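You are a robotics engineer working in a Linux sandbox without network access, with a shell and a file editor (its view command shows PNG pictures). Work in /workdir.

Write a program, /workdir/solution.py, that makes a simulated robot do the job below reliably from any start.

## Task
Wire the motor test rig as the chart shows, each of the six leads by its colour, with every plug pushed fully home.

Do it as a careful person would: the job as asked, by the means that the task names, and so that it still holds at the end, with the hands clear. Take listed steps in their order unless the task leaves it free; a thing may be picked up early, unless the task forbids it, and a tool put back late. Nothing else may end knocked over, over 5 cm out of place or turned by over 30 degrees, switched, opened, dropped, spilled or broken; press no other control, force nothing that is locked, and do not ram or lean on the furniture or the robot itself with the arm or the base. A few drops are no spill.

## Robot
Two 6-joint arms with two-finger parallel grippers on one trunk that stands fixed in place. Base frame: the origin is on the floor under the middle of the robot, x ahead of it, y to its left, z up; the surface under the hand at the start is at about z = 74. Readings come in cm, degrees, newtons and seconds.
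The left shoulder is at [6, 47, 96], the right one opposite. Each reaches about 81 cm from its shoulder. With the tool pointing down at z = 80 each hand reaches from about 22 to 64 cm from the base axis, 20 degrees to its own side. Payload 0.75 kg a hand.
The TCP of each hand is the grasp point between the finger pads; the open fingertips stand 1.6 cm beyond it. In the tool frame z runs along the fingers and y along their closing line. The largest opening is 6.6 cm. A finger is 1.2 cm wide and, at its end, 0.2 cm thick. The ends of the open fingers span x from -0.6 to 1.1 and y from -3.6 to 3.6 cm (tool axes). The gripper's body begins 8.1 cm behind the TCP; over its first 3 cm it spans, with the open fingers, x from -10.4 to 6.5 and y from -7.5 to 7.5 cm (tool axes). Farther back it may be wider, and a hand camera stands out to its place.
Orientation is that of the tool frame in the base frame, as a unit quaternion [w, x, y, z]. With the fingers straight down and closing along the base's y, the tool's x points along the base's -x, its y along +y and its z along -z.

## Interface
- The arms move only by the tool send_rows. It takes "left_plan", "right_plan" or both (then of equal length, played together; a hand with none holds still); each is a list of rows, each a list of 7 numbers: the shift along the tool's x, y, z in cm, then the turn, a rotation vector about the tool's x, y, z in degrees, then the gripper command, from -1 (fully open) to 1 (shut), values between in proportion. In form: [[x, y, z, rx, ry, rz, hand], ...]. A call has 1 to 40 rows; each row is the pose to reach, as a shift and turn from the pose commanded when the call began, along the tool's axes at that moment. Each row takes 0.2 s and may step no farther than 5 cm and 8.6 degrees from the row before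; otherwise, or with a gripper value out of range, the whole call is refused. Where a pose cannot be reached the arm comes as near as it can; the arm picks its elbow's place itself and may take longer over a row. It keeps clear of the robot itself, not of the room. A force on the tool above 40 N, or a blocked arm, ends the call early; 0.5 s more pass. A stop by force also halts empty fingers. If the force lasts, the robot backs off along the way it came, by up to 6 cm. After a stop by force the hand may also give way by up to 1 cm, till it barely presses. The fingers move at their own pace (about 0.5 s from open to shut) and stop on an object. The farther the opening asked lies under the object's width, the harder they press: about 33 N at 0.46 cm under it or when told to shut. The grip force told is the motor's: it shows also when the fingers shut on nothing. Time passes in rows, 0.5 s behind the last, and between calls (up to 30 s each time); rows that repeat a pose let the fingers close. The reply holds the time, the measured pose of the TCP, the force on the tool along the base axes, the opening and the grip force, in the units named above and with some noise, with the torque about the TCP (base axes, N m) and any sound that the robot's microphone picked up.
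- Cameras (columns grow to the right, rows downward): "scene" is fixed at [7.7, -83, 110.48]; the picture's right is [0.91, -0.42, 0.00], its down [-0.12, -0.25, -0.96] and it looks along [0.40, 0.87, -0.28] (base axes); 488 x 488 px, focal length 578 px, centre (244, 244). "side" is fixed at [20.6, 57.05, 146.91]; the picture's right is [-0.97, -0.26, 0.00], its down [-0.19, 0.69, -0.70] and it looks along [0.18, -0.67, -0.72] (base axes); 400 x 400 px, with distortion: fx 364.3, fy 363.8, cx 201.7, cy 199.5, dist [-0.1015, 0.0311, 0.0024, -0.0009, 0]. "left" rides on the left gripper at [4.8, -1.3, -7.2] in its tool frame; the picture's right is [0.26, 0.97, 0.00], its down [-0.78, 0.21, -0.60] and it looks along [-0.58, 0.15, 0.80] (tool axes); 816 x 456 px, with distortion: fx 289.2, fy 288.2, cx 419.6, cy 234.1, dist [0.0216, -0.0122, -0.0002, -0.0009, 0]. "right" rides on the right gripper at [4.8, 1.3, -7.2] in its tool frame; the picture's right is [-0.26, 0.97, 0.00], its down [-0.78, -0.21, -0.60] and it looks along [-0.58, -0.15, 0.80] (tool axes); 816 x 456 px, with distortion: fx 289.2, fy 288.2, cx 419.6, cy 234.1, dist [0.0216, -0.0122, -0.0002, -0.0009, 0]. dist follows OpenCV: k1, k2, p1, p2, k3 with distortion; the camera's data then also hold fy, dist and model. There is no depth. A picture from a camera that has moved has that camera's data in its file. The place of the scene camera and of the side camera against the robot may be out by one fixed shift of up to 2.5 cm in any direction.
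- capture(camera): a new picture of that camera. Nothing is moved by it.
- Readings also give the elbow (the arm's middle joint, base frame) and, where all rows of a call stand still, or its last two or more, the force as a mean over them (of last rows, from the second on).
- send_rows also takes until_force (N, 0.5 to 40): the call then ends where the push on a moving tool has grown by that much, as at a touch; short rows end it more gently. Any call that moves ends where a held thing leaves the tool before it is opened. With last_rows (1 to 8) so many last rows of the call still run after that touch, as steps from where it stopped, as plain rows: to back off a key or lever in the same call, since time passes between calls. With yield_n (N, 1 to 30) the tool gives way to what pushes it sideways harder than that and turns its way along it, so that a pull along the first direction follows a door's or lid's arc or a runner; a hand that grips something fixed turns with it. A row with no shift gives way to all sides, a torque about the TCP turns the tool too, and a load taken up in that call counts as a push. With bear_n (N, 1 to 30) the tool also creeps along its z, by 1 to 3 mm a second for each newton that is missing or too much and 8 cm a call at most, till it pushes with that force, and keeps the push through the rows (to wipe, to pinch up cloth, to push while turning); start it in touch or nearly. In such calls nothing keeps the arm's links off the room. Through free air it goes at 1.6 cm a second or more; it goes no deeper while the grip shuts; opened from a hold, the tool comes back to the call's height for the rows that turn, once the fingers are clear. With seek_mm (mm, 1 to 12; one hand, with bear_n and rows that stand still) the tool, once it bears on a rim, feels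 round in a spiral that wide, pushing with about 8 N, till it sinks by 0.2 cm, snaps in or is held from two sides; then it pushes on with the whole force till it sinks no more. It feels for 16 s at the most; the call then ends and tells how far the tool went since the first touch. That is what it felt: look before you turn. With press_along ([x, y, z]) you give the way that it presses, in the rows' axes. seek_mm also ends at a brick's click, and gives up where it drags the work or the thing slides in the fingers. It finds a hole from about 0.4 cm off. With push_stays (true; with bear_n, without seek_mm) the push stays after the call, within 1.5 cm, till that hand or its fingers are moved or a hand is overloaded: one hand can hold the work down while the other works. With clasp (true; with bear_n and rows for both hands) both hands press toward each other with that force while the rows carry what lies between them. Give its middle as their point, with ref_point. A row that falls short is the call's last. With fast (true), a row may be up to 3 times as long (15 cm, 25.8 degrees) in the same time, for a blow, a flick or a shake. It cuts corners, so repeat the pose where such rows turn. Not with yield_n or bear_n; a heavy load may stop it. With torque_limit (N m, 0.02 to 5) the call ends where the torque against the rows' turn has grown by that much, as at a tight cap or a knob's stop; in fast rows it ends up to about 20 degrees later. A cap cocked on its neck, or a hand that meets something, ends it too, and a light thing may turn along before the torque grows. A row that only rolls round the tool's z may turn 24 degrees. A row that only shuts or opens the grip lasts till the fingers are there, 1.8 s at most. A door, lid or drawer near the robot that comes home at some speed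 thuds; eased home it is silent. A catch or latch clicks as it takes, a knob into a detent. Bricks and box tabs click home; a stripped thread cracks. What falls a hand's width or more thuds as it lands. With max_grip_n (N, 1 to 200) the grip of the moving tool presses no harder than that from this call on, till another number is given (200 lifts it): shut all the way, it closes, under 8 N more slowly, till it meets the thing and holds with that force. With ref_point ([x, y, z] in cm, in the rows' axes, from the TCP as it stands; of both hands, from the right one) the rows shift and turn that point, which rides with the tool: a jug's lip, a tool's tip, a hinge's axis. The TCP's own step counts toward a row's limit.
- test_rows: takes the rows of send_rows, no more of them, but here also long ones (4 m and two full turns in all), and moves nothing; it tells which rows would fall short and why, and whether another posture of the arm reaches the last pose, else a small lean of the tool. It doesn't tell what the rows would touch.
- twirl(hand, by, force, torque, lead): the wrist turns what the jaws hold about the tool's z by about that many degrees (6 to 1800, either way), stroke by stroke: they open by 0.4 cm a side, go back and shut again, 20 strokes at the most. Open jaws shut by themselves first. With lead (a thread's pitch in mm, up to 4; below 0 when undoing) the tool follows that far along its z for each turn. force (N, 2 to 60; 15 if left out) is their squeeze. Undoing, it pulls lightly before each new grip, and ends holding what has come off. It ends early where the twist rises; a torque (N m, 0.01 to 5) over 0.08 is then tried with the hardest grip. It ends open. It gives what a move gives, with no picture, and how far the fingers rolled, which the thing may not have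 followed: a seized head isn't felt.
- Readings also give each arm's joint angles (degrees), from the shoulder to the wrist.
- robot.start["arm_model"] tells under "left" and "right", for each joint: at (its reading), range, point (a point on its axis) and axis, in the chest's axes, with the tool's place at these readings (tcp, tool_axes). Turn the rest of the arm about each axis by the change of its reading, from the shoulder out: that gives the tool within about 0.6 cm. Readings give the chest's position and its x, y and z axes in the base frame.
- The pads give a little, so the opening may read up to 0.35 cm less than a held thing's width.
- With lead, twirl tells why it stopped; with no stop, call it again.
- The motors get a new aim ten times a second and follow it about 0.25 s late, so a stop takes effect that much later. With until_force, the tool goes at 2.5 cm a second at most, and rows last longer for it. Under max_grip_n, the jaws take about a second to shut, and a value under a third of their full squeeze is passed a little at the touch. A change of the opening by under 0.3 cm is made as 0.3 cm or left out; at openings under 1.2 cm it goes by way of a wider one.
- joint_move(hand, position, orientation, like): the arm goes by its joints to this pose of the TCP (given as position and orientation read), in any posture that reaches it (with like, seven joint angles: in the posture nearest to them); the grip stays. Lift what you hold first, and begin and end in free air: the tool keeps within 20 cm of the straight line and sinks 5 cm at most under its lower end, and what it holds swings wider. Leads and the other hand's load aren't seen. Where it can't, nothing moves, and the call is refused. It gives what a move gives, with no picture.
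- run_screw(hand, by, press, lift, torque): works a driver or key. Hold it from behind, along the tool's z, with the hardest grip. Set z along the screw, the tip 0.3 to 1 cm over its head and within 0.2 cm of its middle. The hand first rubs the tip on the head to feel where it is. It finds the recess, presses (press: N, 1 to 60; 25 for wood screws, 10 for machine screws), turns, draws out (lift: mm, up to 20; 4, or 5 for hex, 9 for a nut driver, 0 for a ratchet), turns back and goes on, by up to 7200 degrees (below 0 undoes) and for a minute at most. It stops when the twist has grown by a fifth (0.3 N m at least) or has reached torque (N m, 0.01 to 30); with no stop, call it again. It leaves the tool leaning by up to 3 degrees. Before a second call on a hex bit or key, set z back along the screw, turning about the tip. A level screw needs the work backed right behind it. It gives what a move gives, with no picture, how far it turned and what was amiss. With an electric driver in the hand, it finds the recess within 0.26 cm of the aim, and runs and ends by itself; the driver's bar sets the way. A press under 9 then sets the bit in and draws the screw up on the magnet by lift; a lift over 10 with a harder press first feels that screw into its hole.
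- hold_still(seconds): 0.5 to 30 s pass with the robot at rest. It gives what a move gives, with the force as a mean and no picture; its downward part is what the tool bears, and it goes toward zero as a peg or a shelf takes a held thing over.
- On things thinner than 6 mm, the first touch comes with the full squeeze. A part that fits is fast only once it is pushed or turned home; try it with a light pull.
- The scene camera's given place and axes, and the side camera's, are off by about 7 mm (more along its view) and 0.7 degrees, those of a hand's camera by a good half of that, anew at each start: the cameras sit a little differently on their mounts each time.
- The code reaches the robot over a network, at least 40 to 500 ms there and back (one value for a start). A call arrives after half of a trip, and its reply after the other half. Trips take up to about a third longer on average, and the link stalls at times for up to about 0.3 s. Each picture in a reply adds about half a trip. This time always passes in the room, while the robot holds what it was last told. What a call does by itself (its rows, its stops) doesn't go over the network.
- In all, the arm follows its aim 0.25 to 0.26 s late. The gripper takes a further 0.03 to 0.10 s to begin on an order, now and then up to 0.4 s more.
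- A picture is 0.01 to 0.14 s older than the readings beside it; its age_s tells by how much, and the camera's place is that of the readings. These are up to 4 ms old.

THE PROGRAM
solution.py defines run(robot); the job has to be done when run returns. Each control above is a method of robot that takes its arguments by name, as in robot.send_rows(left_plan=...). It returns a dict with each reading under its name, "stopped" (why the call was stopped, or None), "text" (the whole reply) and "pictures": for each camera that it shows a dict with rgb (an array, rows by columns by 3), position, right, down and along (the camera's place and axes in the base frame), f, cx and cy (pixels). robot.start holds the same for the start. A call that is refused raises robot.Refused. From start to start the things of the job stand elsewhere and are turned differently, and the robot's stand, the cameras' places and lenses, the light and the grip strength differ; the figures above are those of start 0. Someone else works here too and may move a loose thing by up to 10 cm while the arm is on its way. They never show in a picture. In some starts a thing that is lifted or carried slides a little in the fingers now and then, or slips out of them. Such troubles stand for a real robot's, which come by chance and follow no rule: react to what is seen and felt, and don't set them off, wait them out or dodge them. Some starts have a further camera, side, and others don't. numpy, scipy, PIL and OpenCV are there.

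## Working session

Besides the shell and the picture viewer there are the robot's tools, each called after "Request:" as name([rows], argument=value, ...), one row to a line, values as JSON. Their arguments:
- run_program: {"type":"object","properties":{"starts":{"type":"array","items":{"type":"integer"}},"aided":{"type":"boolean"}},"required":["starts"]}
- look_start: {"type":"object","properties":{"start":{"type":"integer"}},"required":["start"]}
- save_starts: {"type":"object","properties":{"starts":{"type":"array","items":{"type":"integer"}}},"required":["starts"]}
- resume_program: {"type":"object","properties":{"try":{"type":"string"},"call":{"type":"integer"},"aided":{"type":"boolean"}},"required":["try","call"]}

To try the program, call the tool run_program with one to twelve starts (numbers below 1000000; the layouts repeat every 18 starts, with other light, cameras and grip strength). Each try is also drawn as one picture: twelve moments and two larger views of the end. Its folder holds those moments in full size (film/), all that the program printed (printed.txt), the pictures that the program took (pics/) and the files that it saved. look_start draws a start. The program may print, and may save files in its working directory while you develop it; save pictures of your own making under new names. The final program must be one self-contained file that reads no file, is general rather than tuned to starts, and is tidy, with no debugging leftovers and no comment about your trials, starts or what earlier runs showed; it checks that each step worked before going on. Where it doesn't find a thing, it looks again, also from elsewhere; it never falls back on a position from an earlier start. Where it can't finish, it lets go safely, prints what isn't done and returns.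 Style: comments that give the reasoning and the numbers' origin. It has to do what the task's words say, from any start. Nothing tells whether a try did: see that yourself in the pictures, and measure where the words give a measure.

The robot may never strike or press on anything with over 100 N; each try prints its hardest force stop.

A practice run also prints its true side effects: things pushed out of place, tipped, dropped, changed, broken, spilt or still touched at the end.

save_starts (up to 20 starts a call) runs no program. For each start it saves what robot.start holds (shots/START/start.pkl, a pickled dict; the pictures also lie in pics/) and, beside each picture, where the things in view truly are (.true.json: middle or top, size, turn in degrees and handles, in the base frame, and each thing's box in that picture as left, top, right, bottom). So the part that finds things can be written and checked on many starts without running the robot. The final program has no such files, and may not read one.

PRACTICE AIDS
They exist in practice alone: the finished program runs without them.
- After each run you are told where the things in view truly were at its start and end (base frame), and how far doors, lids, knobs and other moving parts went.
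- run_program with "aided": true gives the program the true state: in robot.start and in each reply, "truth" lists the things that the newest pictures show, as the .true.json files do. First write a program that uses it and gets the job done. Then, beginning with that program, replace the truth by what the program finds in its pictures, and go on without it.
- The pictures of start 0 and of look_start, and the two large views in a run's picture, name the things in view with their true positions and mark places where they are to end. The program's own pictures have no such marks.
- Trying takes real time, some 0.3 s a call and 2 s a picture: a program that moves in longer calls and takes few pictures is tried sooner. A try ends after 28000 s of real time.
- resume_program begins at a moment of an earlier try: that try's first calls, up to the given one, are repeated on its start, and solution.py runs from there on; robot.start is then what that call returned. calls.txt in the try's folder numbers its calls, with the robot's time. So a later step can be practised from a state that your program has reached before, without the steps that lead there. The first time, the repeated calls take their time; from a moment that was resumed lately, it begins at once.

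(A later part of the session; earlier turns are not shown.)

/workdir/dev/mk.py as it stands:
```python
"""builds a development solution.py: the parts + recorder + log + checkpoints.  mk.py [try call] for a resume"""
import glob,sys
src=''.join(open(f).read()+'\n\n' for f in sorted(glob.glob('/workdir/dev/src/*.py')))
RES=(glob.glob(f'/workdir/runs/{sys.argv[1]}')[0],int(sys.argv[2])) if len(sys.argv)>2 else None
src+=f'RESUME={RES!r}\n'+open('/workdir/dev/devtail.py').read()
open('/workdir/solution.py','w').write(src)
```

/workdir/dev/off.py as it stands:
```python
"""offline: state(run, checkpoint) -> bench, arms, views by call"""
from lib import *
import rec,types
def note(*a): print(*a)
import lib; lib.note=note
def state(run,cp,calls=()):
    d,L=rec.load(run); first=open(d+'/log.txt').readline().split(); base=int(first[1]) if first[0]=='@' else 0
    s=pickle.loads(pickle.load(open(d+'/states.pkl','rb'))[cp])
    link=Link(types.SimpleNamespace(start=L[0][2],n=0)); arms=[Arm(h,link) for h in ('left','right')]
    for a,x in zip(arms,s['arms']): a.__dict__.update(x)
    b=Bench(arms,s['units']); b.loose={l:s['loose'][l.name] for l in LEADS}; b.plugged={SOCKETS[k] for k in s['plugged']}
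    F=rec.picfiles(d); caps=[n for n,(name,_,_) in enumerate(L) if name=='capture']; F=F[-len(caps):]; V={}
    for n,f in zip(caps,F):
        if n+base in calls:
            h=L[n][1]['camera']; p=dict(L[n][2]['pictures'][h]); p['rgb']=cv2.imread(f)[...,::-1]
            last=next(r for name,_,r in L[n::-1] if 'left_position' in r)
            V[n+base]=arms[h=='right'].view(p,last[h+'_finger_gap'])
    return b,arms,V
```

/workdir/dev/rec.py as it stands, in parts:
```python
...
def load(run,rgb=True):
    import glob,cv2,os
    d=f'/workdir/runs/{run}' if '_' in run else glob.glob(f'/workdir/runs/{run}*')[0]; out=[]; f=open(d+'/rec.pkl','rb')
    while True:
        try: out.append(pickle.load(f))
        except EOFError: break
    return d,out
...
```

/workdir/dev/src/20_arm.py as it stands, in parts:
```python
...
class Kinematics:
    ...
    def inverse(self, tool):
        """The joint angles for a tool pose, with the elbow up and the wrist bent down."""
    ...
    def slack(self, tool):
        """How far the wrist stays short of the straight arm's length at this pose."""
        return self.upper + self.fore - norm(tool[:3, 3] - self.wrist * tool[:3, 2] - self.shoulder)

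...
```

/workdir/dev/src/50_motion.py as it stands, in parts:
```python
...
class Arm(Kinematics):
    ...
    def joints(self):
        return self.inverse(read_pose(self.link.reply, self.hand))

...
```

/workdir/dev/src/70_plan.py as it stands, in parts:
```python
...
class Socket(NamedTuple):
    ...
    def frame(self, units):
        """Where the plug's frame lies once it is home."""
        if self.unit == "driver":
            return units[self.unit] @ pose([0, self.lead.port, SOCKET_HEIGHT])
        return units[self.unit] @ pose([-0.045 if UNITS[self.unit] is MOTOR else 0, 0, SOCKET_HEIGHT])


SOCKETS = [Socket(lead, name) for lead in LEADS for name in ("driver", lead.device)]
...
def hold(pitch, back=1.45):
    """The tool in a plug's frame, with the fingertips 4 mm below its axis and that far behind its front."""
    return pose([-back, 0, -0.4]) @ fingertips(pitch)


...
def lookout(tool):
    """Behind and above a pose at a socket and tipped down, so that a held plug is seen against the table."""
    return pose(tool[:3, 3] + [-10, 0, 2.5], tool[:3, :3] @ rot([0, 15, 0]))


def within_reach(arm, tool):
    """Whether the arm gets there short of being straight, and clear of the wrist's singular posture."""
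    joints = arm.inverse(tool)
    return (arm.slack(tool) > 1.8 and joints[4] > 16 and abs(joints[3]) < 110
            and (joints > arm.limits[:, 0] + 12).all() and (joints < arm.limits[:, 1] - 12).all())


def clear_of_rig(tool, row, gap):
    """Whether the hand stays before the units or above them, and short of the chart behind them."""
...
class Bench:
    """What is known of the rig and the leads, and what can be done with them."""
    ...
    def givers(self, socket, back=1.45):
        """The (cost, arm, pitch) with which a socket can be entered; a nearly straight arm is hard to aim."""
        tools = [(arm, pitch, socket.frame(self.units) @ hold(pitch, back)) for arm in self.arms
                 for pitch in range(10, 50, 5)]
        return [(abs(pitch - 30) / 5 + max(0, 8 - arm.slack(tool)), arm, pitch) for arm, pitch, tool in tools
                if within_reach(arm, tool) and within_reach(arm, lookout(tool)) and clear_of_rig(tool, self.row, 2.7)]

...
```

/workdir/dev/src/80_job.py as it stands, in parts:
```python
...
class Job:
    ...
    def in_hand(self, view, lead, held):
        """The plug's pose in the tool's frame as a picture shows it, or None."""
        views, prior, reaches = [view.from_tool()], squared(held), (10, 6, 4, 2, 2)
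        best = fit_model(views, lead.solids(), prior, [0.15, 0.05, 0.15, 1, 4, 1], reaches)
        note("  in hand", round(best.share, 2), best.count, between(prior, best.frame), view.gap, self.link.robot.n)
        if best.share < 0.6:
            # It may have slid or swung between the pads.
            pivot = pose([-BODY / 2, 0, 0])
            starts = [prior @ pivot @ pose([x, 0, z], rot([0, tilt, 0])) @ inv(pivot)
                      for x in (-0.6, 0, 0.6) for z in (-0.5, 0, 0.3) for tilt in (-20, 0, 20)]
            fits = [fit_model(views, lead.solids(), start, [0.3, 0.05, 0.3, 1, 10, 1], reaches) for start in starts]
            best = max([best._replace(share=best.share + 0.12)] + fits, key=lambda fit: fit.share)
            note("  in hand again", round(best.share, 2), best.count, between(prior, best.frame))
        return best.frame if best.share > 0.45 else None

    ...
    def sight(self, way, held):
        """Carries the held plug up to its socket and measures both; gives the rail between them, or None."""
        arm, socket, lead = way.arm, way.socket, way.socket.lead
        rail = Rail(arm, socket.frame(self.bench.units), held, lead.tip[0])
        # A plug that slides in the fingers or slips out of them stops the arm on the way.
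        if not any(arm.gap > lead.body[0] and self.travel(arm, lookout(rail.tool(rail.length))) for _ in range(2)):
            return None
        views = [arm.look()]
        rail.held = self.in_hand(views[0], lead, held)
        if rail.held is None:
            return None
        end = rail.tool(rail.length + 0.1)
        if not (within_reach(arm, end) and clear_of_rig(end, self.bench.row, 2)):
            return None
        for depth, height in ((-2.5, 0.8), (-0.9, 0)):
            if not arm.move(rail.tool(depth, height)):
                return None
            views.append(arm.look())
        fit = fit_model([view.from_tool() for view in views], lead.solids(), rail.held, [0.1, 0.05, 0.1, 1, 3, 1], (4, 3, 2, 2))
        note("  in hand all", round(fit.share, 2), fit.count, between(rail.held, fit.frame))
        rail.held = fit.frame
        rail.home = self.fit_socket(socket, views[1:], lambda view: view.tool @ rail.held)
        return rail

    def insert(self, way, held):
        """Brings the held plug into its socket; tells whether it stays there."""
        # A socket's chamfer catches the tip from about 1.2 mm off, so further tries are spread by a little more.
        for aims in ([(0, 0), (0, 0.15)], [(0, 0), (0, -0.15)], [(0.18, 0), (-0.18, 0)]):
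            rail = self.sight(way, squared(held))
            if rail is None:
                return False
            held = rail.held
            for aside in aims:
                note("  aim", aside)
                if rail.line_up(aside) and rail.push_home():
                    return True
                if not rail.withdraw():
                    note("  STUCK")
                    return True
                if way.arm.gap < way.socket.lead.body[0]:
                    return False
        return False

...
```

```bash
cd /workdir/dev; export OMP_NUM_THREADS=1; cat > t1.py <<'E'
from off import *
b,arms,V=state('011_start4',410)
print(b.row, arms[0].upper,arms[0].fore,arms[0].wrist)
for so in SOCKETS[0:6:2]:
  print(so.lead.name,so.frame(b.units)[:3,3])
  for a in arms:
    for pitch in range(20,65,5):
        t=so.frame(b.units)@hold(pitch)
        print(' ',a.hand,pitch,round(a.slack(t),1),round(a.slack(lookout(t)),1),a.inverse(t).round(),within_reach(a,t),[clear_of_rig(so.frame(b.units)@hold(pitch,k),b.row,2.7) for k in (1,1.45,2)])
E
python t1.py; ls cache; python - <<'E'
import json,glob
print(open(glob.glob('/workdir/shots/4/pics/*scene.true.json')[0]).read()[:600])
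E
```

```text
[[ 1.    0.01 -0.01 51.76]
 [-0.01  1.    0.   -5.47]
 [ 0.01 -0.    1.   73.98]
 [ 0.    0.    0.    1.  ]] 30.58489332987774 29.995259625480827 19.972415978043315
red [51.81  3.53 77.88]
  left 20 3.3 6.1 [ 49.  58.  50. -18.  60.  56.] True [True, True, True]
  left 25 4.5 7.2 [ 51.  55.  56. -24.  54.  62.] True [True, True, True]
  left 30 5.5 8.3 [ 52.  54.  61. -31.  50.  69.] True [True, True, True]
  left 35 6.5 9.3 [ 53.  53.  65. -40.  47.  77.] True [True, True, True]
  left 40 7.4 10.3 [ 55.  52.  68. -49.  44.  85.] True [True, True, True]
  left 45 8.1 11.1 [ 56.  52.  71. -58.  44.  95.] True [True, True, True]
  left 50 8.7 11.9 [ 57.  53.  73. -68.  44. 104.] True [True, True, True]
  left 55 9.2 12.6 [ 58.  53.  75. -77.  46. 113.] True [True, True, True]
  left 60 9.5 13.2 [ 59.  55.  76. -84.  48. 120.] True [True, True, True]
  right 20 -2.3 0.3 [ 54.  77.  11. -17.  80.  55.] False [True, True, True]
  right 25 -1.3 1.3 [ 55.  78.  11. -21.  77.  58.] False [True, True, True]
  right 30 -0.4 2.2 [ 56.  78.  11. -26.  74.  60.] False [True, True, True]
  right 35 0.5 3.1 [ 57.  72.  26. -33.  65.  67.] False [True, True, True]
  right 40 1.2 3.9 [ 59.  69.  35. -40.  60.  75.] False [True, True, True]
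  right 45 1.9 4.6 [ 60.  67.  40. -48.  57.  82.] False [True, True, True]
  right 50 2.4 5.3 [ 61.  67.  44. -55.  55.  89.] False [True, True, True]
  right 55 2.8 5.9 [ 62.  67.  46. -63.  55.  96.] False [True, True, True]
  right 60 3.1 6.4 [ 63.  68.  48. -71.  55. 103.] False [True, True, True]
green [51.77 -0.07 77.88]
  left 20 0.6 3.2 [ 52.  69.  27. -17.  71.  55.] False [True, True, True]
  left 25 1.7 4.3 [ 53.  64.  38. -22.  63.  60.] False [True, True, True]
  left 30 2.7 5.3 [ 54.  61.  45. -29.  58.  66.] False [True, True, True]
  left 35 3.6 6.2 [ 55.  60.  51. -36.  53.  73.] False [True, True, True]
  left 40 4.4 7.1 [ 57.  59.  55. -44.  50.  81.] False [True, True, True]
  left 45 5.1 8.0 [ 58.  58.  59. -53.  49.  89.] False [True, True, True]
  left 50 5.7 8.7 [ 59.  58.  61. -62.  48.  97.] False [True, True, True]
  left 55 6.1 9.3 [ 60.  59.  63. -70.  49. 105.] False [True, True, True]
  left 60 6.5 9.9 [ 61.  60.  65. -78.  51. 112.] False [True, True, True]
  right 20 0.6 3.3 [ 52.  69.  27. -17.  72.  56.] False [True, True, True]
  right 25 1.6 4.3 [ 53.  64.  38. -23.  64.  61.] False [True, True, True]
  right 30 2.6 5.3 [ 54.  61.  45. -29.  58.  67.] False [True, True, True]
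  right 35 3.5 6.2 [ 56.  60.  50. -36.  54.  74.] False [True, True, True]
  right 40 4.3 7.1 [ 57.  59.  55. -44.  51.  81.] False [True, True, True]
  right 45 5.0 7.9 [ 58.  58.  58. -53.  50.  89.] False [True, True, True]
  right 50 5.6 8.6 [ 59.  59.  61. -61.  49.  97.] False [True, True, True]
  right 55 6.0 9.2 [ 60.  59.  63. -70.  50. 105.] False [True, True, True]
  right 60 6.3 9.7 [ 61.  60.  64. -77.  52. 112.] False [True, True, True]
blue [51.74 -3.67 77.88]
  left 20 -2.2 0.3 [ 54.  77.  11. -17.  80.  54.] False [True, True, True]
  left 25 -1.2 1.3 [ 55.  77.  11. -21.  77.  57.] False [True, True, True]
  left 30 -0.3 2.2 [ 56.  78.  11. -26.  74.  59.] False [True, True, True]
  left 35 0.6 3.1 [ 57.  71.  27. -33.  64.  67.] False [True, True, True]
  left 40 1.4 4.0 [ 59.  68.  36. -40.  59.  74.] False [True, True, True]
  left 45 2.0 4.7 [ 60.  67.  41. -48.  56.  81.] False [True, True, True]
  left 50 2.6 5.4 [ 61.  66.  45. -56.  54.  89.] False [True, True, True]
  left 55 3.0 6.0 [ 62.  66.  48. -64.  54.  96.] False [True, True, True]
  left 60 3.3 6.5 [ 63.  67.  49. -71.  54. 103.] False [True, True, True]
  right 20 3.4 6.2 [ 49.  58.  50. -18.  60.  57.] True [True, True, True]
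  right 25 4.5 7.3 [ 51.  55.  56. -24.  55.  63.] True [True, True, True]
  right 30 5.5 8.3 [ 52.  54.  61. -32.  51.  70.] True [True, True, True]
  right 35 6.5 9.3 [ 53.  53.  65. -40.  47.  78.] True [True, True, True]
  right 40 7.3 10.3 [ 55.  52.  68. -49.  45.  86.] True [True, True, True]
  right 45 8.0 11.1 [ 56.  52.  71. -58.  44.  95.] True [True, True, True]
  right 50 8.6 11.9 [ 57.  53.  73. -67.  45. 104.] True [True, True, True]
  right 55 9.1 12.5 [ 58.  54.  75. -76.  47. 113.] True [True, True, True]
  right 60 9.4 13.1 [ 59.  55.  76. -83.  49. 120.] True [True, True, True]
cal0.pkl
cal1.pkl
cal10.pkl
cal11.pkl
cal12.pkl
cal13.pkl
cal14.pkl
cal15.pkl
cal16.pkl
cal17.pkl
cal2.pkl
cal3.pkl
cal4.pkl
cal5.pkl
cal6.pkl
cal7.pkl
cal8.pkl
cal9.pkl
plugs0.pkl
plugs1.pkl
plugs10.pkl
plugs11.pkl
plugs12.pkl
plugs13.pkl
plugs14.pkl
plugs15.pkl
plugs16.pkl
plugs17.pkl
plugs2.pkl
plugs3.pkl
plugs4.pkl
plugs5.pkl
plugs6.pkl
plugs7.pkl
plugs8.pkl
plugs9.pkl
r010.pkl
rig0.pkl
rig1.pkl
rig10.pkl
rig11.pkl
rig12.pkl
rig13.pkl
rig14.pkl
rig15.pkl
rig16.pkl
rig17.pkl
rig2.pkl
rig3.pkl
rig4.pkl
rig5.pkl
rig6.pkl
rig7.pkl
rig8.pkl
rig9.pkl
{"time_s": 0.0, "things": [{"name": "red lead", "centre": [28.8, 14.5, 74.3], "corners": [[38.3, 17.6, 74.6], [21.1, 15.8, 74.2], [21.2, 11.9, 74.2], [38.5, 12.0, 74.6]], "top_z": 74.6, "box": [190, 332, 321, 374]}, {"name": "red plug", "centre": [40.3, 17.7, 74.6], "size": [1.7, 1.2, 4.4], "yaw": -88.0, "tilt": 90, "foot_top_z": [74.0, 75.2], "box": [159, 346, 191, 360]}, {"name": "red plug", "centre": [40.5, 12.1, 74.6], "size": [1.7, 1.2, 4.4], "yaw": -88.0, "tilt": 90, "foot_top_z": [74.0, 75.2], "box": [172, 325, 202, 338]}, {"name": "green lead", "centre": [28.7, 27.7, 74.3], "corners": 
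```

```bash
cd /workdir/dev; export OMP_NUM_THREADS=1; cat > t1.py <<'E'
from off import *
b,arms,V=state('011_start4',410)
print(arms[0].limits.T, arms[1].limits.T)
for n in range(18):
    u=pickle.load(open(f'cache/rig{n}.pkl','rb'))
    if not isinstance(u,dict): u=[x for x in u if isinstance(x,dict)][0]
    out=[]
    for so in SOCKETS:
        best=[]
        for a in arms:
            for pitch in range(10,55,5):
                t=so.frame(u)@hold(pitch); j=a.inverse(t)
                if a.slack(t)>1.8 and j[4]>16 and abs(j[3])<110: best.append((j[1],a.slack(t),pitch))
        out.append(min(best) if best else (99,0,0))
    w=max(out); print(n,u['driver'][:2,3],'worst shoulder, slack, pitch',np.array(w), SOCKETS[out.index(w)].lead.name)
E
python t1.py
```

```text
[[-175. -104.    2. -175. -105. -175.]
 [ 175.   70.  178.  175.  126.  175.]] [[-175. -104.    2. -175. -105. -175.]
 [ 175.   70.  178.  175.  126.  175.]]
0 [51.68 -4.22] worst shoulder, slack, pitch [56.38  5.93 45.  ] green
1 [51.4  -5.03] worst shoulder, slack, pitch [57.22  5.55 45.  ] green
2 [ 56.73 -15.01] worst shoulder, slack, pitch [59.65  5.01 50.  ] blue
3 [56.9  -9.92] worst shoulder, slack, pitch [63.16  3.64 50.  ] red
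4 [51.8  -5.44] worst shoulder, slack, pitch [58.15  5.12 45.  ] green
5 [51.87 -9.87] worst shoulder, slack, pitch [56.57  5.77 45.  ] red
6 [ 51.36 -20.21] worst shoulder, slack, pitch [53.05  7.55 45.  ] blue
7 [51.22 -9.95] worst shoulder, slack, pitch [56.07  6.09 45.  ] red
8 [51.41 -5.52] worst shoulder, slack, pitch [57.72  5.26 45.  ] green
9 [ 56.42 -15.1 ] worst shoulder, slack, pitch [59.52  5.08 50.  ] blue
10 [51.19  5.17] worst shoulder, slack, pitch [56.88  5.63 45.  ] white
11 [51.48 -5.23] worst shoulder, slack, pitch [57.76  5.4  45.  ] green
12 [51.52  0.16] worst shoulder, slack, pitch [54.68  6.71 45.  ] yellow
13 [55.73 -9.94] worst shoulder, slack, pitch [62.13  4.19 50.  ] red
14 [50.98 -9.81] worst shoulder, slack, pitch [55.87  6.18 45.  ] red
15 [ 56.79 -10.36] worst shoulder, slack, pitch [62.56  3.85 50.  ] red
16 [ 50.79 -10.2 ] worst shoulder, slack, pitch [55.61  6.45 45.  ] red
17 [51.74 -9.57] worst shoulder, slack, pitch [57.2   5.63 45.  ] red
```

```bash
cd /workdir/dev; export OMP_NUM_THREADS=1; python - <<'E'
p='src/70_plan.py'; s=open(p).read()
s=s.replace('''    joints = arm.inverse(tool)
    return (arm.slack(tool) > 1.8 and joints[4] > 16 and abs(joints[3]) < 110
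            and (joints > arm.limits[:, 0] + 12).all() and (joints < arm.limits[:, 1] - 12).all())''','''    joints, spare = arm.inverse(tool), np.array([12, 4, 4, 12, 12, 12])  # the wrist's readings may be far off
    return (arm.slack(tool) > 1.8 and joints[4] > 16 and abs(joints[3]) < 110
            and (joints > arm.limits[:, 0] + spare).all() and (joints < arm.limits[:, 1] - spare).all())''')
open(p,'w').write(s)
E
cat > t1.py <<'E'
from off import *
b,arms,V=state('011_start4',410)
for n in range(18):
    u=pickle.load(open(f'cache/rig{n}.pkl','rb'))
    if not isinstance(u,dict): u=[x for x in u if isinstance(x,dict)][0]
    b=Bench(arms,u); out=[]
    for so in SOCKETS:
        g=b.givers(so); c,a,p=min(g,key=lambda x:x[0]) if g else (0,arms[0],-1)
        out.append(f'{a.hand[0]}{p}/{len(g)}')
    print(n,*out)
E
python t1.py; python mk.py
```

```text
0 l30/8 l30/8 l30/9 l30/7 r30/8 l30/8 r30/8 r30/8 r30/8 r30/6 r30/8 r20/3
1 l30/7 l30/8 l30/9 l30/7 r30/8 l30/8 r30/8 r30/8 r30/8 r30/6 r30/8 r20/3
2 r35/5 l30/8 r35/7 l30/8 r30/8 l35/3 r30/8 r30/5 r30/8 r25/4 r30/8 r25/4
3 r40/2 l30/8 r35/4 l30/8 r40/6 l35/6 r30/8 r30/8 r30/8 r25/4 r30/8 r25/4
4 l30/7 l30/8 l30/8 l30/7 r30/7 l30/8 r30/8 r30/8 r30/8 r30/6 r30/8 r20/3
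5 r30/9 l30/8 r30/7 l30/8 r30/8 l30/8 r30/8 r30/8 r30/8 r25/4 r30/8 r20/3
6 r30/8 l30/8 r30/8 l30/8 r30/8 r30/9 r30/8 r20/3 r30/8 r20/3 r30/7 r20/3
7 r30/9 l30/8 r30/8 l30/8 r30/8 l30/8 r30/8 r30/8 r30/8 r25/4 r30/8 r20/3
8 l30/7 l30/8 l30/9 l30/7 r30/7 l30/8 r30/8 r30/8 r30/8 r30/6 r30/8 r20/3
9 r35/6 l30/8 r35/7 l30/8 r30/8 l35/3 r30/8 r30/5 r30/8 r25/4 r30/8 r25/4
10 l30/8 l30/6 l30/8 l20/3 l30/8 l30/8 l30/9 r30/8 r30/10 r30/8 r30/7 r30/6
11 l30/7 l30/8 l30/9 l30/7 r30/8 l30/8 r30/8 r30/8 r30/8 r30/6 r30/8 r20/3
12 l30/8 l30/8 l30/8 l25/4 l30/9 l30/8 r30/9 r30/8 r30/8 r30/8 r30/8 r25/4
13 r35/3 l30/8 r35/5 l30/8 r35/7 l35/7 r30/8 r30/8 r30/8 r25/4 r30/8 r25/4
14 r30/9 l30/8 r30/8 l30/8 r30/8 l30/8 r30/8 r30/7 r30/8 r25/4 r30/8 r20/3
15 r40/2 l30/8 r35/5 l30/8 r35/7 l35/6 r30/8 r30/8 r30/8 r25/4 r30/8 r25/4
16 r30/10 l30/8 r30/8 l30/8 r30/8 l30/8 r30/8 r30/7 r30/8 r20/3 r30/8 r20/3
17 r30/9 l30/8 r30/7 l30/8 r30/8 l30/8 r30/8 r30/8 r30/8 r25/4 r30/8 r20/3
```

Request:
run_program(starts=[18,21,22,24,27,31])

```text
start 18: the program ran to its end; ended at 646 s after 457 calls; force stops 0; side effects: none; picture: runs/015_start18/film.png
truly, at the start (base frame, cm): red lead middle [28.5, 16.4, 74.3]; red plug middle [40.5, 16.6, 74.6], turned -103.0 degrees; red plug middle [39.3, 11.1, 74.6], turned -103.0 degrees; green lead middle [31.8, 25.3, 74.3]; green plug middle [43.6, 27.2, 74.6], turned -94.0 degrees; green plug middle [43.2, 21.6, 74.6], turned -94.0 degrees; blue lead middle [34.4, -3.6, 74.5]; blue plug middle [43.2, 4.6, 74.6], turned -64.0 degrees; blue plug middle [45.7, -0.1, 74.6], turned -57.0 degrees; yellow lead middle [33.6, -7.5, 74.5]; yellow plug middle [46.1, -9.4, 74.6], turned -112.0 degrees; yellow plug middle [43.0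, -14.6, 74.6], turned -108.0 degrees; white lead middle [32.7, -15.5, 74.3]; white plug middle [43.7, -20.1, 74.6], turned -126.0 degrees; white plug middle [40.4, -24.6, 74.6], turned -126.0 degrees; black lead middle [32.4, -33.3, 74.3]
truly, at the end (base frame, cm): red lead middle [39.2, 12.2, 75.9]; red plug middle [50.1, 20.5, 78.0], turned -90.0 degrees; red plug middle [50.1, 4.0, 78.0], turned -90.0 degrees; green lead middle [41.1, 14.5, 76.6]; green plug middle [50.1, 28.5, 78.0], turned -90.0 degrees; green plug middle [50.1, 0.4, 78.0], turned -90.0 degrees; blue lead middle [40.9, 0.8, 76.1]; blue plug middle [50.1, 12.5, 78.0], turned -89.0 degrees; blue plug middle [50.1, -3.2, 78.0], turned -90.0 degrees; yellow lead middle [42.0, -7.8, 76.0]; yellow plug middle [49.1, -6.0, 74.8], turned -153.0 degrees; yellow plug middle [50.3, -22.0, 78.0], turned -91.0 degrees; white lead middle [39.6, -20.4, 75.9]; white plug middle [50.1, -10.4, 77.9], turned -88.0 degrees; white plug middle [50.1, -30.5, 77.9], turned -90.0 degrees; black lead middle [40.8, -27.2, 76.2]

start 21: the program ran to its end; ended at 1133 s after 750 calls; force stops 0; side effects: none; picture: runs/015_start21/film.png
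truly, at the start (base frame, cm): red lead middle [39.4, 6.7, 74.3]; red plug middle [51.2, 9.1, 74.6], turned -92.0 degrees; red plug middle [51.0, 3.5, 74.6], turned -92.0 degrees; green lead middle [36.0, 18.7, 74.3]; green plug middle [46.1, 25.1, 74.6], turned -71.0 degrees; green plug middle [47.9, 19.8, 74.6], turned -71.0 degrees; blue lead middle [35.1, -3.4, 74.4]; blue plug middle [46.5, -0.8, 74.6], turned -90.0 degrees; blue plug middle [46.9, -4.9, 74.6], turned -85.0 degrees; yellow lead middle [38.5, -8.8, 74.3]; yellow plug middle [50.5, -11.5, 74.6], turned -115.0 degrees; yellow plug middle [48.0, -16.5, 74.6], turned -116.0 degrees; white lead middle [28.7, -27.5, 74.3]; white plug middle [40.0, -23.4, 74.6], turned -84.0 degrees; white plug middle [40.6, -29.0, 74.6], turned -84.0 degrees; black lead middle [26.2, -41.7, 74.2]
truly, at the end (base frame, cm): red lead middle [43.7, 1.3, 75.5]; red plug middle [55.1, 15.5, 78.0], turned -88.0 degrees; red plug middle [40.8, -9.6, 74.9], turned 155.0 degrees; green lead middle [46.2, 9.6, 76.3]; green plug middle [55.1, 23.4, 78.0], turned -87.0 degrees; green plug middle [55.1, -4.6, 78.0], turned -91.0 degrees; blue lead middle [44.4, -1.7, 75.3]; blue plug middle [55.0, 7.4, 78.0], turned -86.0 degrees; blue plug middle [55.1, -8.2, 77.9], turned -91.0 degrees; yellow lead middle [44.1, -19.2, 75.9]; yellow plug middle [55.4, -11.8, 78.0], turned -90.0 degrees; yellow plug middle [55.4, -27.0, 78.0], turned -90.0 degrees; white lead middle [44.6, -25.7, 75.9]; white plug middle [55.1, -15.4, 77.9], turned -89.0 degrees; white plug middle [55.1, -35.5, 78.0], turned -91.0 degrees; black lead middle [45.8, -32.3, 76.1]

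start 22: the program ran to its end; ended at 494 s after 371 calls; force stops 1, the hardest at 40 N; side effects: none; picture: runs/015_start22/film.png
truly, at the start (base frame, cm): red lead middle [28.8, 14.5, 74.3]; red plug middle [40.3, 17.7, 74.6], turned -88.0 degrees; red plug middle [40.5, 12.1, 74.6], turned -88.0 degrees; green lead middle [28.7, 27.7, 74.3]; green plug middle [40.4, 29.8, 74.6], turned -93.0 degrees; green plug middle [40.1, 24.2, 74.6], turned -93.0 degrees; blue lead middle [30.7, 3.7, 74.3]; blue plug middle [42.4, 1.2, 74.6], turned -115.0 degrees; blue plug middle [40.0, -3.8, 74.6], turned -115.0 degrees; yellow lead middle [29.3, -13.5, 74.3]; yellow plug middle [41.1, -10.4, 74.6], turned -89.0 degrees; yellow plug middle [41.3, -16.0, 74.6], turned -89.0 degrees; white lead middle [26.8, -29.4, 74.3]; white plug middle [36.1, -21.7, 74.6], turned -64.0 degrees; white plug middle [38.5, -26.8, 74.6], turned -64.0 degrees; black lead middle [30.4, -36.8, 74.3]
truly, at the end (base frame, cm): red lead middle [39.2, 12.4, 76.0]; red plug middle [50.1, 20.5, 78.0], turned -90.0 degrees; red plug middle [50.1, 4.0, 78.0], turned -90.0 degrees; green lead middle [41.1, 14.4, 76.6]; green plug middle [50.1, 28.5, 78.0], turned -89.0 degrees; green plug middle [50.1, 0.4, 78.0], turned -90.0 degrees; blue lead middle [39.1, 4.7, 76.0]; blue plug middle [50.1, 12.5, 78.0], turned -90.0 degrees; blue plug middle [50.1, -3.2, 78.0], turned -90.0 degrees; yellow lead middle [39.1, -14.5, 75.9]; yellow plug middle [50.4, -6.8, 78.0], turned -90.0 degrees; yellow plug middle [50.4, -22.0, 78.0], turned -90.0 degrees; white lead middle [39.6, -20.4, 76.0]; white plug middle [50.1, -10.4, 77.9], turned -89.0 degrees; white plug middle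 [50.1, -30.5, 78.0], turned -90.0 degrees; black lead middle [40.7, -27.1, 76.2]

start 24: the program ran to its end; ended at 1131 s after 697 calls; force stops 0; side effects: none; picture: runs/015_start24/film.png
truly, at the start (base frame, cm): red lead middle [33.7, 1.9, 74.3]; red plug middle [45.6, 1.0, 74.6], turned -108.0 degrees; red plug middle [43.9, -4.3, 74.6], turned -108.0 degrees; green lead middle [35.0, 19.1, 74.3]; green plug middle [46.7, 17.0, 74.6], turned -113.0 degrees; green plug middle [44.5, 11.8, 74.6], turned -113.0 degrees; blue lead middle [34.3, -14.8, 74.3]; blue plug middle [45.8, -11.6, 74.6], turned -88.0 degrees; blue plug middle [46.0, -17.2, 74.6], turned -88.0 degrees; yellow lead middle [32.2, -26.4, 74.3]; yellow plug middle [43.8, -22.5, 74.6], turned -85.0 degrees; yellow plug middle [44.3, -28.0, 74.6], turned -85.0 degrees; white lead middle [33.9, -35.3, 75.7]; white plug middle [45.1, -32.8, 74.8], turned -150.0 degrees; white plug middle [45.4, -37.8, 74.8], turned -14.0 degrees; black lead middle [34.1, -40.3, 74.4]
truly, at the end (base frame, cm): red lead middle [39.2, -2.7, 75.9]; red plug middle [50.1, 5.5, 78.0], turned -89.0 degrees; red plug middle [50.1, -11.0, 78.0], turned -90.0 degrees; green lead middle [41.1, -0.5, 76.5]; green plug middle [50.1, 13.4, 78.0], turned -88.0 degrees; green plug middle [50.1, -14.6, 78.1], turned -90.0 degrees; blue lead middle [39.3, -10.5, 75.7]; blue plug middle [50.0, -2.6, 77.9], turned -89.0 degrees; blue plug middle [50.1, -18.2, 78.0], turned -90.0 degrees; yellow lead middle [39.3, -28.3, 75.8]; yellow plug middle [50.4, -21.8, 78.0], turned -90.0 degrees; yellow plug middle [50.4, -37.0, 78.0], turned -90.0 degrees; white lead middle [38.0, -33.5, 75.5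]; white plug middle [45.7, -41.9, 74.9], turned 121.0 degrees; white plug middle [50.1, -25.4, 78.0], turned 91.0 degrees; black lead middle [41.7, -39.7, 76.5]

start 27: the program ran to its end; ended at 1072 s after 703 calls; force stops 3, the hardest at 40 N; side effects: none; picture: runs/015_start27/film.png
truly, at the start (base frame, cm): red lead middle [30.3, -0.3, 74.3]; red plug middle [41.8, 3.0, 74.6], turned -88.0 degrees; red plug middle [42.1, -2.6, 74.6], turned -88.0 degrees; green lead middle [29.2, 9.6, 74.3]; green plug middle [38.5, 17.0, 74.6], turned -65.0 degrees; green plug middle [40.9, 12.0, 74.6], turned -65.0 degrees; blue lead middle [40.0, -13.6, 74.3]; blue plug middle [50.0, -7.0, 74.6], turned -70.0 degrees; blue plug middle [51.9, -12.2, 74.6], turned -70.0 degrees; yellow lead middle [32.9, -23.4, 74.3]; yellow plug middle [44.5, -19.3, 74.6], turned -84.0 degrees; yellow plug middle [45.1, -24.9, 74.6], turned -84.0 degrees; white lead middle [37.5, -36.0, 74.3]; white plug middle [47.5, -32.5, 74.6], turned -64.0 degrees; white plug middle [49.9, -37.5, 74.6], turned -64.0 degrees; black lead middle [26.7, -41.0, 74.2]
truly, at the end (base frame, cm): red lead middle [44.2, 2.6, 75.9]; red plug middle [55.1, 10.5, 78.0], turned -90.0 degrees; red plug middle [55.0, -5.9, 78.0], turned -92.0 degrees; green lead middle [46.2, 4.6, 77.1]; green plug middle [55.1, 18.5, 78.0], turned -89.0 degrees; green plug middle [55.1, -9.6, 78.0], turned -90.0 degrees; blue lead middle [44.1, -5.4, 76.0]; blue plug middle [55.1, 2.5, 78.0], turned -90.0 degrees; blue plug middle [55.1, -13.1, 77.9], turned -92.0 degrees; yellow lead middle [44.1, -24.4, 76.0]; yellow plug middle [55.4, -16.8, 78.0], turned -90.0 degrees; yellow plug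 middle [55.4, -32.0, 78.0], turned -90.0 degrees; white lead middle [45.0, -29.2, 76.0]; white plug middle [55.1, -20.4, 77.9], turned -89.0 degrees; white plug middle [55.1, -40.5, 78.0], turned -90.0 degrees; black lead middle [45.8, -37.2, 76.2]

start 31: the program ran to its end; ended at 1029 s after 771 calls; force stops 2, the hardest at 41 N; side effects: none; picture: runs/015_start31/film.png
truly, at the start (base frame, cm): red lead middle [29.0, 1.4, 74.3]; red plug middle [38.1, 9.2, 74.6], turned -63.0 degrees; red plug middle [40.7, 4.2, 74.6], turned -63.0 degrees; green lead middle [39.1, 14.0, 74.3]; green plug middle [47.7, 22.0, 74.6], turned -56.0 degrees; green plug middle [50.8, 17.4, 74.6], turned -56.0 degrees; blue lead middle [36.4, 1.7, 74.7]; blue plug middle [48.1, -0.2, 74.6], turned -113.0 degrees; blue plug middle [45.9, -5.4, 74.6], turned -113.0 degrees; yellow lead middle [37.6, -11.9, 74.3]; yellow plug middle [49.6, -9.5, 74.6], turned -92.0 degrees; yellow plug middle [49.4, -15.1, 74.6], turned -92.0 degrees; white lead middle [36.6, -31.4, 74.3]; white plug middle [47.1, -25.6, 74.6], turned -75.0 degrees; white plug middle [48.6, -31.0, 74.6], turned -75.0 degrees; black lead middle [33.1, -45.0, 74.3]
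truly, at the end (base frame, cm): red lead middle [44.3, 7.8, 76.0]; red plug middle [55.1, 15.5, 78.0], turned -90.0 degrees; red plug middle [55.1, -1.0, 78.0], turned -90.0 degrees; green lead middle [46.1, 9.5, 77.0]; green plug middle [55.0, 23.4, 78.0], turned -88.0 degrees; green plug middle [55.1, -4.6, 78.0], turned -90.0 degrees; blue lead middle [44.0, -0.3, 76.2]; blue plug middle [55.1, 7.5, 78.0], turned -89.0 degrees; blue plug middle [55.1, -8.2, 78.0], turned -90.0 degrees; yellow lead middle [44.2, -19.3, 75.8]; yellow plug middle [55.4, -11.8, 78.0], turned -90.0 degrees; yellow plug middle [55.4, -27.0, 78.0], turned -90.0 degrees; white lead middle [42.6, -31.7, 75.3]; white plug middle [46.4, -17.3, 74.9], turned -55.0 degrees; white plug middle [55.1, -35.5, 77.9], turned -91.0 degrees; black lead middle [45.8, -31.1, 76.3]
```

```bash
cd /workdir/runs; cat > ../dev/lg.py <<'E'
"""lg.py run [from to]: compact log"""
import sys,re
L=open(f'/workdir/runs/{sys.argv[1]}/log.txt').read().replace('array(','').split('\n')
a,b=(int(sys.argv[2]),int(sys.argv[3])) if len(sys.argv)>3 else (0,9999)
out=[];cur=0
f=lambda l:[float(x) for x in re.findall(r'-?\d+\.?\d*(?:e-?\d+)?',l)]
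line=''
for l in L:
    t=l.strip()
    if t.startswith('@'):
        cur=int(t.split()[1]); 
        if line: out.append(line)
        line=f'@{cur}' if a<=cur<=b else ''; continue
    if not a<=cur<=b: continue
    v=f(t)
    if t.startswith('refind'): line+=' '+re.sub(r'\s+',' ',t[7:]).replace('), ',' ').replace('([ ','(').replace('([','(').replace(']','').replace('[','')
    elif '->' in t: line+=' | '+re.sub(r' t \d.*','',t.split('->')[1]).replace('back ','b').replace('open ','o').replace('risk ','r').strip()+' |'
    elif t.startswith('hover'): line+=f' h{v[3]}'
    elif t.startswith('down'): line+=f' d{max(map(abs,v))}' if max(map(abs,v))>0.2 else ''
    elif t.startswith('shut'): line+=f' g{v[0]}'
    elif t.startswith('in hand again'): line+=f' AGAIN{v[0]}({v[2]},{v[4]},{v[6]})'
    elif t.startswith('in hand all'): line+=f' a{v[0]}'
    elif t.startswith('in hand'): line+=f' i{v[0]}'
    elif t.startswith('socket'): line+=f' s{v[0]}'
    elif t.startswith('aim'): line+=' A'
    elif t.startswith('stroke'): line+='.'
    elif t.startswith('press'): line+=f' {int(v[0])}:{v[1]}'+('*' if 'snap' in t else '')
    elif t.startswith('withdraw'): line+=' W'
    elif t.startswith('seated'): out.append(line+' '+re.sub(r'\s+',' ',t)); line=''
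    else: line+=' '+t[:170]
out.append(line); print('\n'.join(o for o in out if o))
E
python ../dev/lg.py 015_start22; python ../dev/lg.py 015_start18
```

```text
 survey [True, True] [51.64 -5.44 73.97] [ 0.04 -0.1   0.37  0.67 -1.82  0.9 ] [-0.7  -0.35  0.4   0.79  0.03  3.04]
@47 blue 3 (40.25, -4.15, 74.43 -26, 3 (42.68, 0.89, 74.44 -26, 0) | Z motor left 30 b1.45 o2.7 r0.0 | h0.82 g1.57 i0.62 a0.63 s0.76 A..... 8:0.48 14:0.98* 0:0.97
@78 blue 3 (40.34, -4.19, 74.44 -44, 6) | driver right 30 b1.45 o2.7 r0.0 | h0.81 d0.26 g1.59 i0.62 a0.62 s0.86 A.. 8:0.37 14:0.86* 0:0.84
@106 red 1 (40.64, 17.41, 74.4  2, 6 (40.81, 11.78, 74.39 2, 0) | X motor left 30 b1.45 o2.7 r0.0 | h0.84 d0.41 g1.59 i0.44 AGAIN0.66(0.14,0.18,-0.92) a0.66 s0.68 A.. 8:0.38 14:0.81 20:0.97* 0:0.96
@130 red 1 (41.92, 10.64, 74.42 -36, 2) | driver left 10 b4.1 o1.3 r0.0 covered STAGE [44.28 15.61] | h0.83 g0.43
@143 red 1 (44.22, 14.16, 74.39 -22, 0) | driver left 25 b1.45 o2.7 r0.0 | h0.92 g1.57 i0.7 a0.68 s0.83 A... 8:0.39 14:0.84* 0:0.83
@166 green 1 (40.47, 23.96, 74.36 -3, 0 (40.81, 29.58, 74.37 -4, 7) | Y motor left 15 b1.45 o2.7 r0.0 | h0.96 g1.57 i0.74 a0.71 s0.7 A... 8:0.5 14:0.96* 0:0.93
@189 green 1 (40.68, 23.83, 74.35 -5, 2) | driver left 30 b1.45 o2.7 r0.0 | h0.84 g1.59 i0.63 a0.63 s0.68 A.. 8:0.13 14:0.88* 0:0.87
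@211 yellow 1 (41.13, -16.32, 74.54 1, -3 (41.06, -10.69, 74.49 1, 0) | probe right 30 b1.45 o2.3 r0.0 | h0.79 g1.19 i0.51 AGAIN0.63(0.05,0.05,-0.33) a0.46 s0.82 A.. 8:0.72 14:1.49* 0:1.49
@234 yellow 1 (41.33, -10.75, 74.53 27, -3) | driver right 25 b1.45 o2.3 r0.0 | h0.83 g1.19 i0.55 AGAIN0.67(0.07,0.09,-0.17) a0.57 s0.86 A.. 8:0.77 14:1.4* 0:1.37
@255 white 1 (36.1 , -21.99, 74.43 25, -2 (38.51, -27.07, 74.46 26, -1) | driver right 15 b1.45 o2.7 r0.0 | h0.83 g1.57 i0.6 AGAIN0.72(0.05,0.05,3.07) a0.58 s0.78 A... 8:0.42 14:0.71 STOP 275 stopped in row 5 (right hand): the force on the tool passed its limit at 40 N (the readings are from after the stop); the commanded pose is now the measured one 20:0.85*
@277 white 1 (39.38, -26.72, 74.41 -48, 2) | jog unit right 30 b1.45 o2.7 r0.0 | h0.75 g1.57 i0.44 AGAIN0.56(0.03,0.04,-0.42) a0.54 s0.57 A... 8:0.35 14:0.88* 0:0.88
@300 black 1 (42.28, -38.21, 74.61 8, 0 (41.52, -32.65, 74.62 8, -2) | driver right 15 b1.45 o2.3 r0.0 | h0.82 MISS 305 [-0.07 -0.27 -0.09  2.14  0.28 -2.78] g1.19 i0.71 a0.62 s0.66 A.... 8:0.42 14:0.89* 0:0.88
@324 black 1 (42.62, -37.76, 74.57 -49, 2) | supply right 20 b1.45 o2.3 r0.0 | h0.73 g1.19 i0.66 MISS 335 [ 0.16  0.28  0.31  2.49 -0.13 -2.22] a0.6 s0.94 A.. 8:0.42 14:0.96* 0:0.95
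@345 s0.99 seated black supply 0.26 60 [-0.7 -0.02 0. -4.22 0.04 1.67] 347
 s0.74 seated white jog unit 0.86 71 [ 0.05 0.02 0.03 1.41 -1.64 0.03] 349
 s0.94 seated yellow probe 0.78 64 [ 0.03 -0.01 -0. -1.28 1.09 -0.37] 351
 s0.89 seated black driver 0.44 63 [-0.04 -0.01 0. -8.55 0.04 0.09] 353
 s0.9 seated white driver 0.87 71 [-0.04 0.02 0. 0.8 -1.78 1.16] 355
 s0.79 seated yellow driver 0.81 63 [-0.02 0.02 0. -0.65 -0.8 0.1 ] 357
 s0.81 seated blue driver 0.85 66 [ 0.03 0.01 -0.01 -1.1 -0.09 -0.65] 359
 s0.82 seated green driver 0.81 66 [ 0.02 0.01 -0. 1.65 0.53 0.29] 362
 s0.84 seated red driver 0.83 70 [0. 0.02 0. 0.37 0.69 0.01] 364
 s0.84 seated blue Z motor 0.79 71 [ 0.05 0.04 -0.01 0.43 1.08 0.15] 366
 s0.84 seated red X motor 0.81 70 [ 0.04 0.03 -0.01 0.66 1.25 0.04] 368
 s0.85 seated green Y motor 0.8 70 [ 0.04 0.02 -0.02 1.27 0.82 1.07] 370
 OPEN [] t 494.1 call 371 real 639 cpu 27 
 survey [True, True] [51.73 -4.31 73.85] [ 0.36  0.67 -0.51 -3.6   1.62 -4.51] [ 2.29  0.63 -0.61 -3.93 -2.38 -3.68]
@47 blue 4 (43.33, 5.26, 74.24 27, -1 (45.9 , 0.55, 74.31 34, -1) | Z motor left 30 b1.45 o2.7 r0.0 | h0.84 g1.57 i0.65 a0.64 s0.84 A.... 8:0.33 14:0.96* 0:0.93
@77 blue 2 (49.47, 1.82, 74.32 29, -1) | driver right 30 b1.45 o2.7 r0.0 | h0.81 d0.22 g1.59 i0.48 AGAIN0.66(0.29,0.14,-0.06) a0.66 s0.83 A.. 8:0.58 14:1.01* 0:0.97
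@102 red 1 (40.47, 17.25, 74.29 -12, 7 (39.29, 11.72, 74.32 -12, 2) | X motor left 30 b1.45 o2.7 r0.0 | h0.83 g1.59 i0.46 AGAIN0.63(-0.05,0.12,0.33) a0.64 s0.84 A.... 8:0.3 14:0.83* 0:0.88
@127 red 1 (39.3 , 11.74, 74.33 -12, -1) | driver left 10 b4.1 o1.3 r0.0 covered STAGE [40.93 16.54] | h0.73 g0.41
@141 red 1 (41.6 , 14.2 , 74.31 -29, 1) | driver left 20 b1.45 o2.7 r0.0 | h0.94 g1.57 i0.7 a0.69 s0.89 A.. 8:0.44 14:0.94* 0:0.87
@163 green 1 (43.17, 22.3 , 74.28 -4, 0 (43.54, 27.96, 74.25 -4, 7) | Y motor left 20 b1.45 o2.7 r0.0 | h0.93 g1.57 i0.72 a0.73 s0.83 A..... 8:0.33 14:0.92* 0:0.9
@189 green 1 (43.2 , 22.3 , 74.27 -8, 1) | driver left 30 b2.0 o2.7 r0.0 | MISS 192 [ 0.15 -0.23  0.29 -2.22 -0.42  2.28] h0.83 g1.57 i0.59 AGAIN0.71(0.0,0.06,0.04) a0.6 s0.8 A. 8:0.61 14:1.02* 0:0.94
@211 yellow 2 (44.45, -6.45, 74.4  -64, 3 (37.67, -10.62, 74.49 -84, -10) | probe right 30 b1.45 o2.3 r0.04 | h0.71 g1.19 i0.45 AGAIN0.57(0.07,-0.0,0.0) a0.46 s0.8 A.... 8:0.78 14:1.46* 0:1.49
@237 yellow 2 (49.29, -5.27, 74.52 -65, -1) NO WAY yellow
@241 white 1 (40.99, -24.23, 74.3  -35, 1 (44.28, -19.62, 74.34 -35, 3) | jog unit right 30 b1.45 o2.7 r0.0 | h0.77 g1.57 i0.43 AGAIN0.55(-0.01,-0.04,3.68) FAILED insert
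@257 white 1 (41.2 , -24.3 , 74.29 -24, 0 (44.15, -19.92, 74.31 -15, 0) | jog unit right 30 b1.45 o2.7 r0.0 | h0.78 g1.57 i0.45 AGAIN0.57(0.04,0.01,1.3) FAILED insert
@273 white 1 (41.48, -24.35, 74.31 -14, -1 (44.04, -20.06, 74.32 -8, -1) | jog unit right 30 b1.45 o2.7 r0.0 | h0.77 g1.57 i0.42 AGAIN0.54(0.01,-0.02,1.29) FAILED insert
@290 white 1 (41.76, -24.2 , 74.26 -6, 0 (44. , -20.14, 74.33 -3, -1) | jog unit right 30 b2.0 o2.7 r0.0 | h0.76 g1.57 i0.39 AGAIN0.51(0.05,0.06,4.51) FAILED insert
@306 white 1 (41.83, -24.27, 74.33 -2, 0 (44. , -20.15, 74.32 -2, -1) | driver right 25 b1.45 o2.7 r0.0 | h0.79 g1.57 i0.57 AGAIN0.69(-0.03,-0.03,2.57) a0.49 s0.71 A.. 8:0.3 14:0.77* 0:0.8
@329 white 1 (42.5 , -24.17, 74.3  -35, -1) | jog unit right 30 b1.45 o2.7 r0.0 | h0.78 g1.57 i0.48 AGAIN0.6(0.03,-0.01,1.26) FAILED insert
@344 white 1 (42.62, -24.07, 74.3  -35, -2) | jog unit right 30 b1.0 o2.7 r0.0 | h0.79 g1.57 i0.51 AGAIN0.63(0.07,0.02,-1.66) FAILED insert
@360 white 1 (42.74, -24.04, 74.32 -35, -2) | jog unit right 25 b1.45 o2.7 r0.0 | h0.81 g1.57 i0.55 AGAIN0.67(-0.04,0.05,0.74) a0.52 s0.65 A... 8:0.4 14:0.81* 0:0.81
@383 black 1 (45.2 , -33.48, 74.46 -16, 4 (43.63, -38.91, 74.44 -17, -2) | driver right 30 b1.45 o2.3 r0.0 | h0.76 g1.19 i0.76 a0.57 s0.71 A..... 8:0.57 14:0.97 20:1.11* 0:1.08
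@408 black 1 (43.74, -38.54, 74.43 -51, 2) | supply right 20 b1.45 o2.3 r0.0 | h0.89 g1.19 i0.74 a0.61 s0.95 A.. 8:0.45 14:0.98* 0:0.95
@429 yellow 2 (49.24, -5.21, 74.5  -64, -1) NO WAY yellow
@433 s0.98 seated black supply 0.17 58 [-0.61 -0.01 0. -6.03 -0.03 1.27] 435
 s0.67 seated white jog unit 0.85 67 [-0. 0.03 0.06 1.98 -1.71 -0.41] 437
 s0.94 seated yellow probe 0.8 66 [ 0.02 0.01 -0.01 0.08 0.22 -0.99] 439
 s0.91 seated black driver 0.48 67 [ 0.09 -0.01 0.01 -5.67 1.1 0.57] 441
 s0.89 seated white driver 0.88 67 [-0.07 0.01 0.05 0.98 -0.59 1.66] 443
 s0.78 seated blue driver 0.82 72 [0.03 0.01 0. 0.4 0.13 0.16] 445
 s0.84 seated green driver 0.82 65 [ 0.05 0.04 -0.01 1.85 0.51 -0.28] 448
 s0.93 seated red driver 0.83 66 [ 0.03 0.02 -0.01 0.29 0.21 0.07] 450
 s0.84 seated blue Z motor 0.81 65 [ 0.08 0.03 -0.02 1.44 1.36 0.51] 452
 s0.85 seated red X motor 0.81 65 [ 0.06 0.02 -0.02 1.18 0.76 -0.07] 454
 s0.86 seated green Y motor 0.8 63 [ 0.08 0.02 -0.03 1.8 1.2 0.52] 456
 OPEN [('yellow', 'driver')] t 645.8 call 457 real 856 cpu 32 
```

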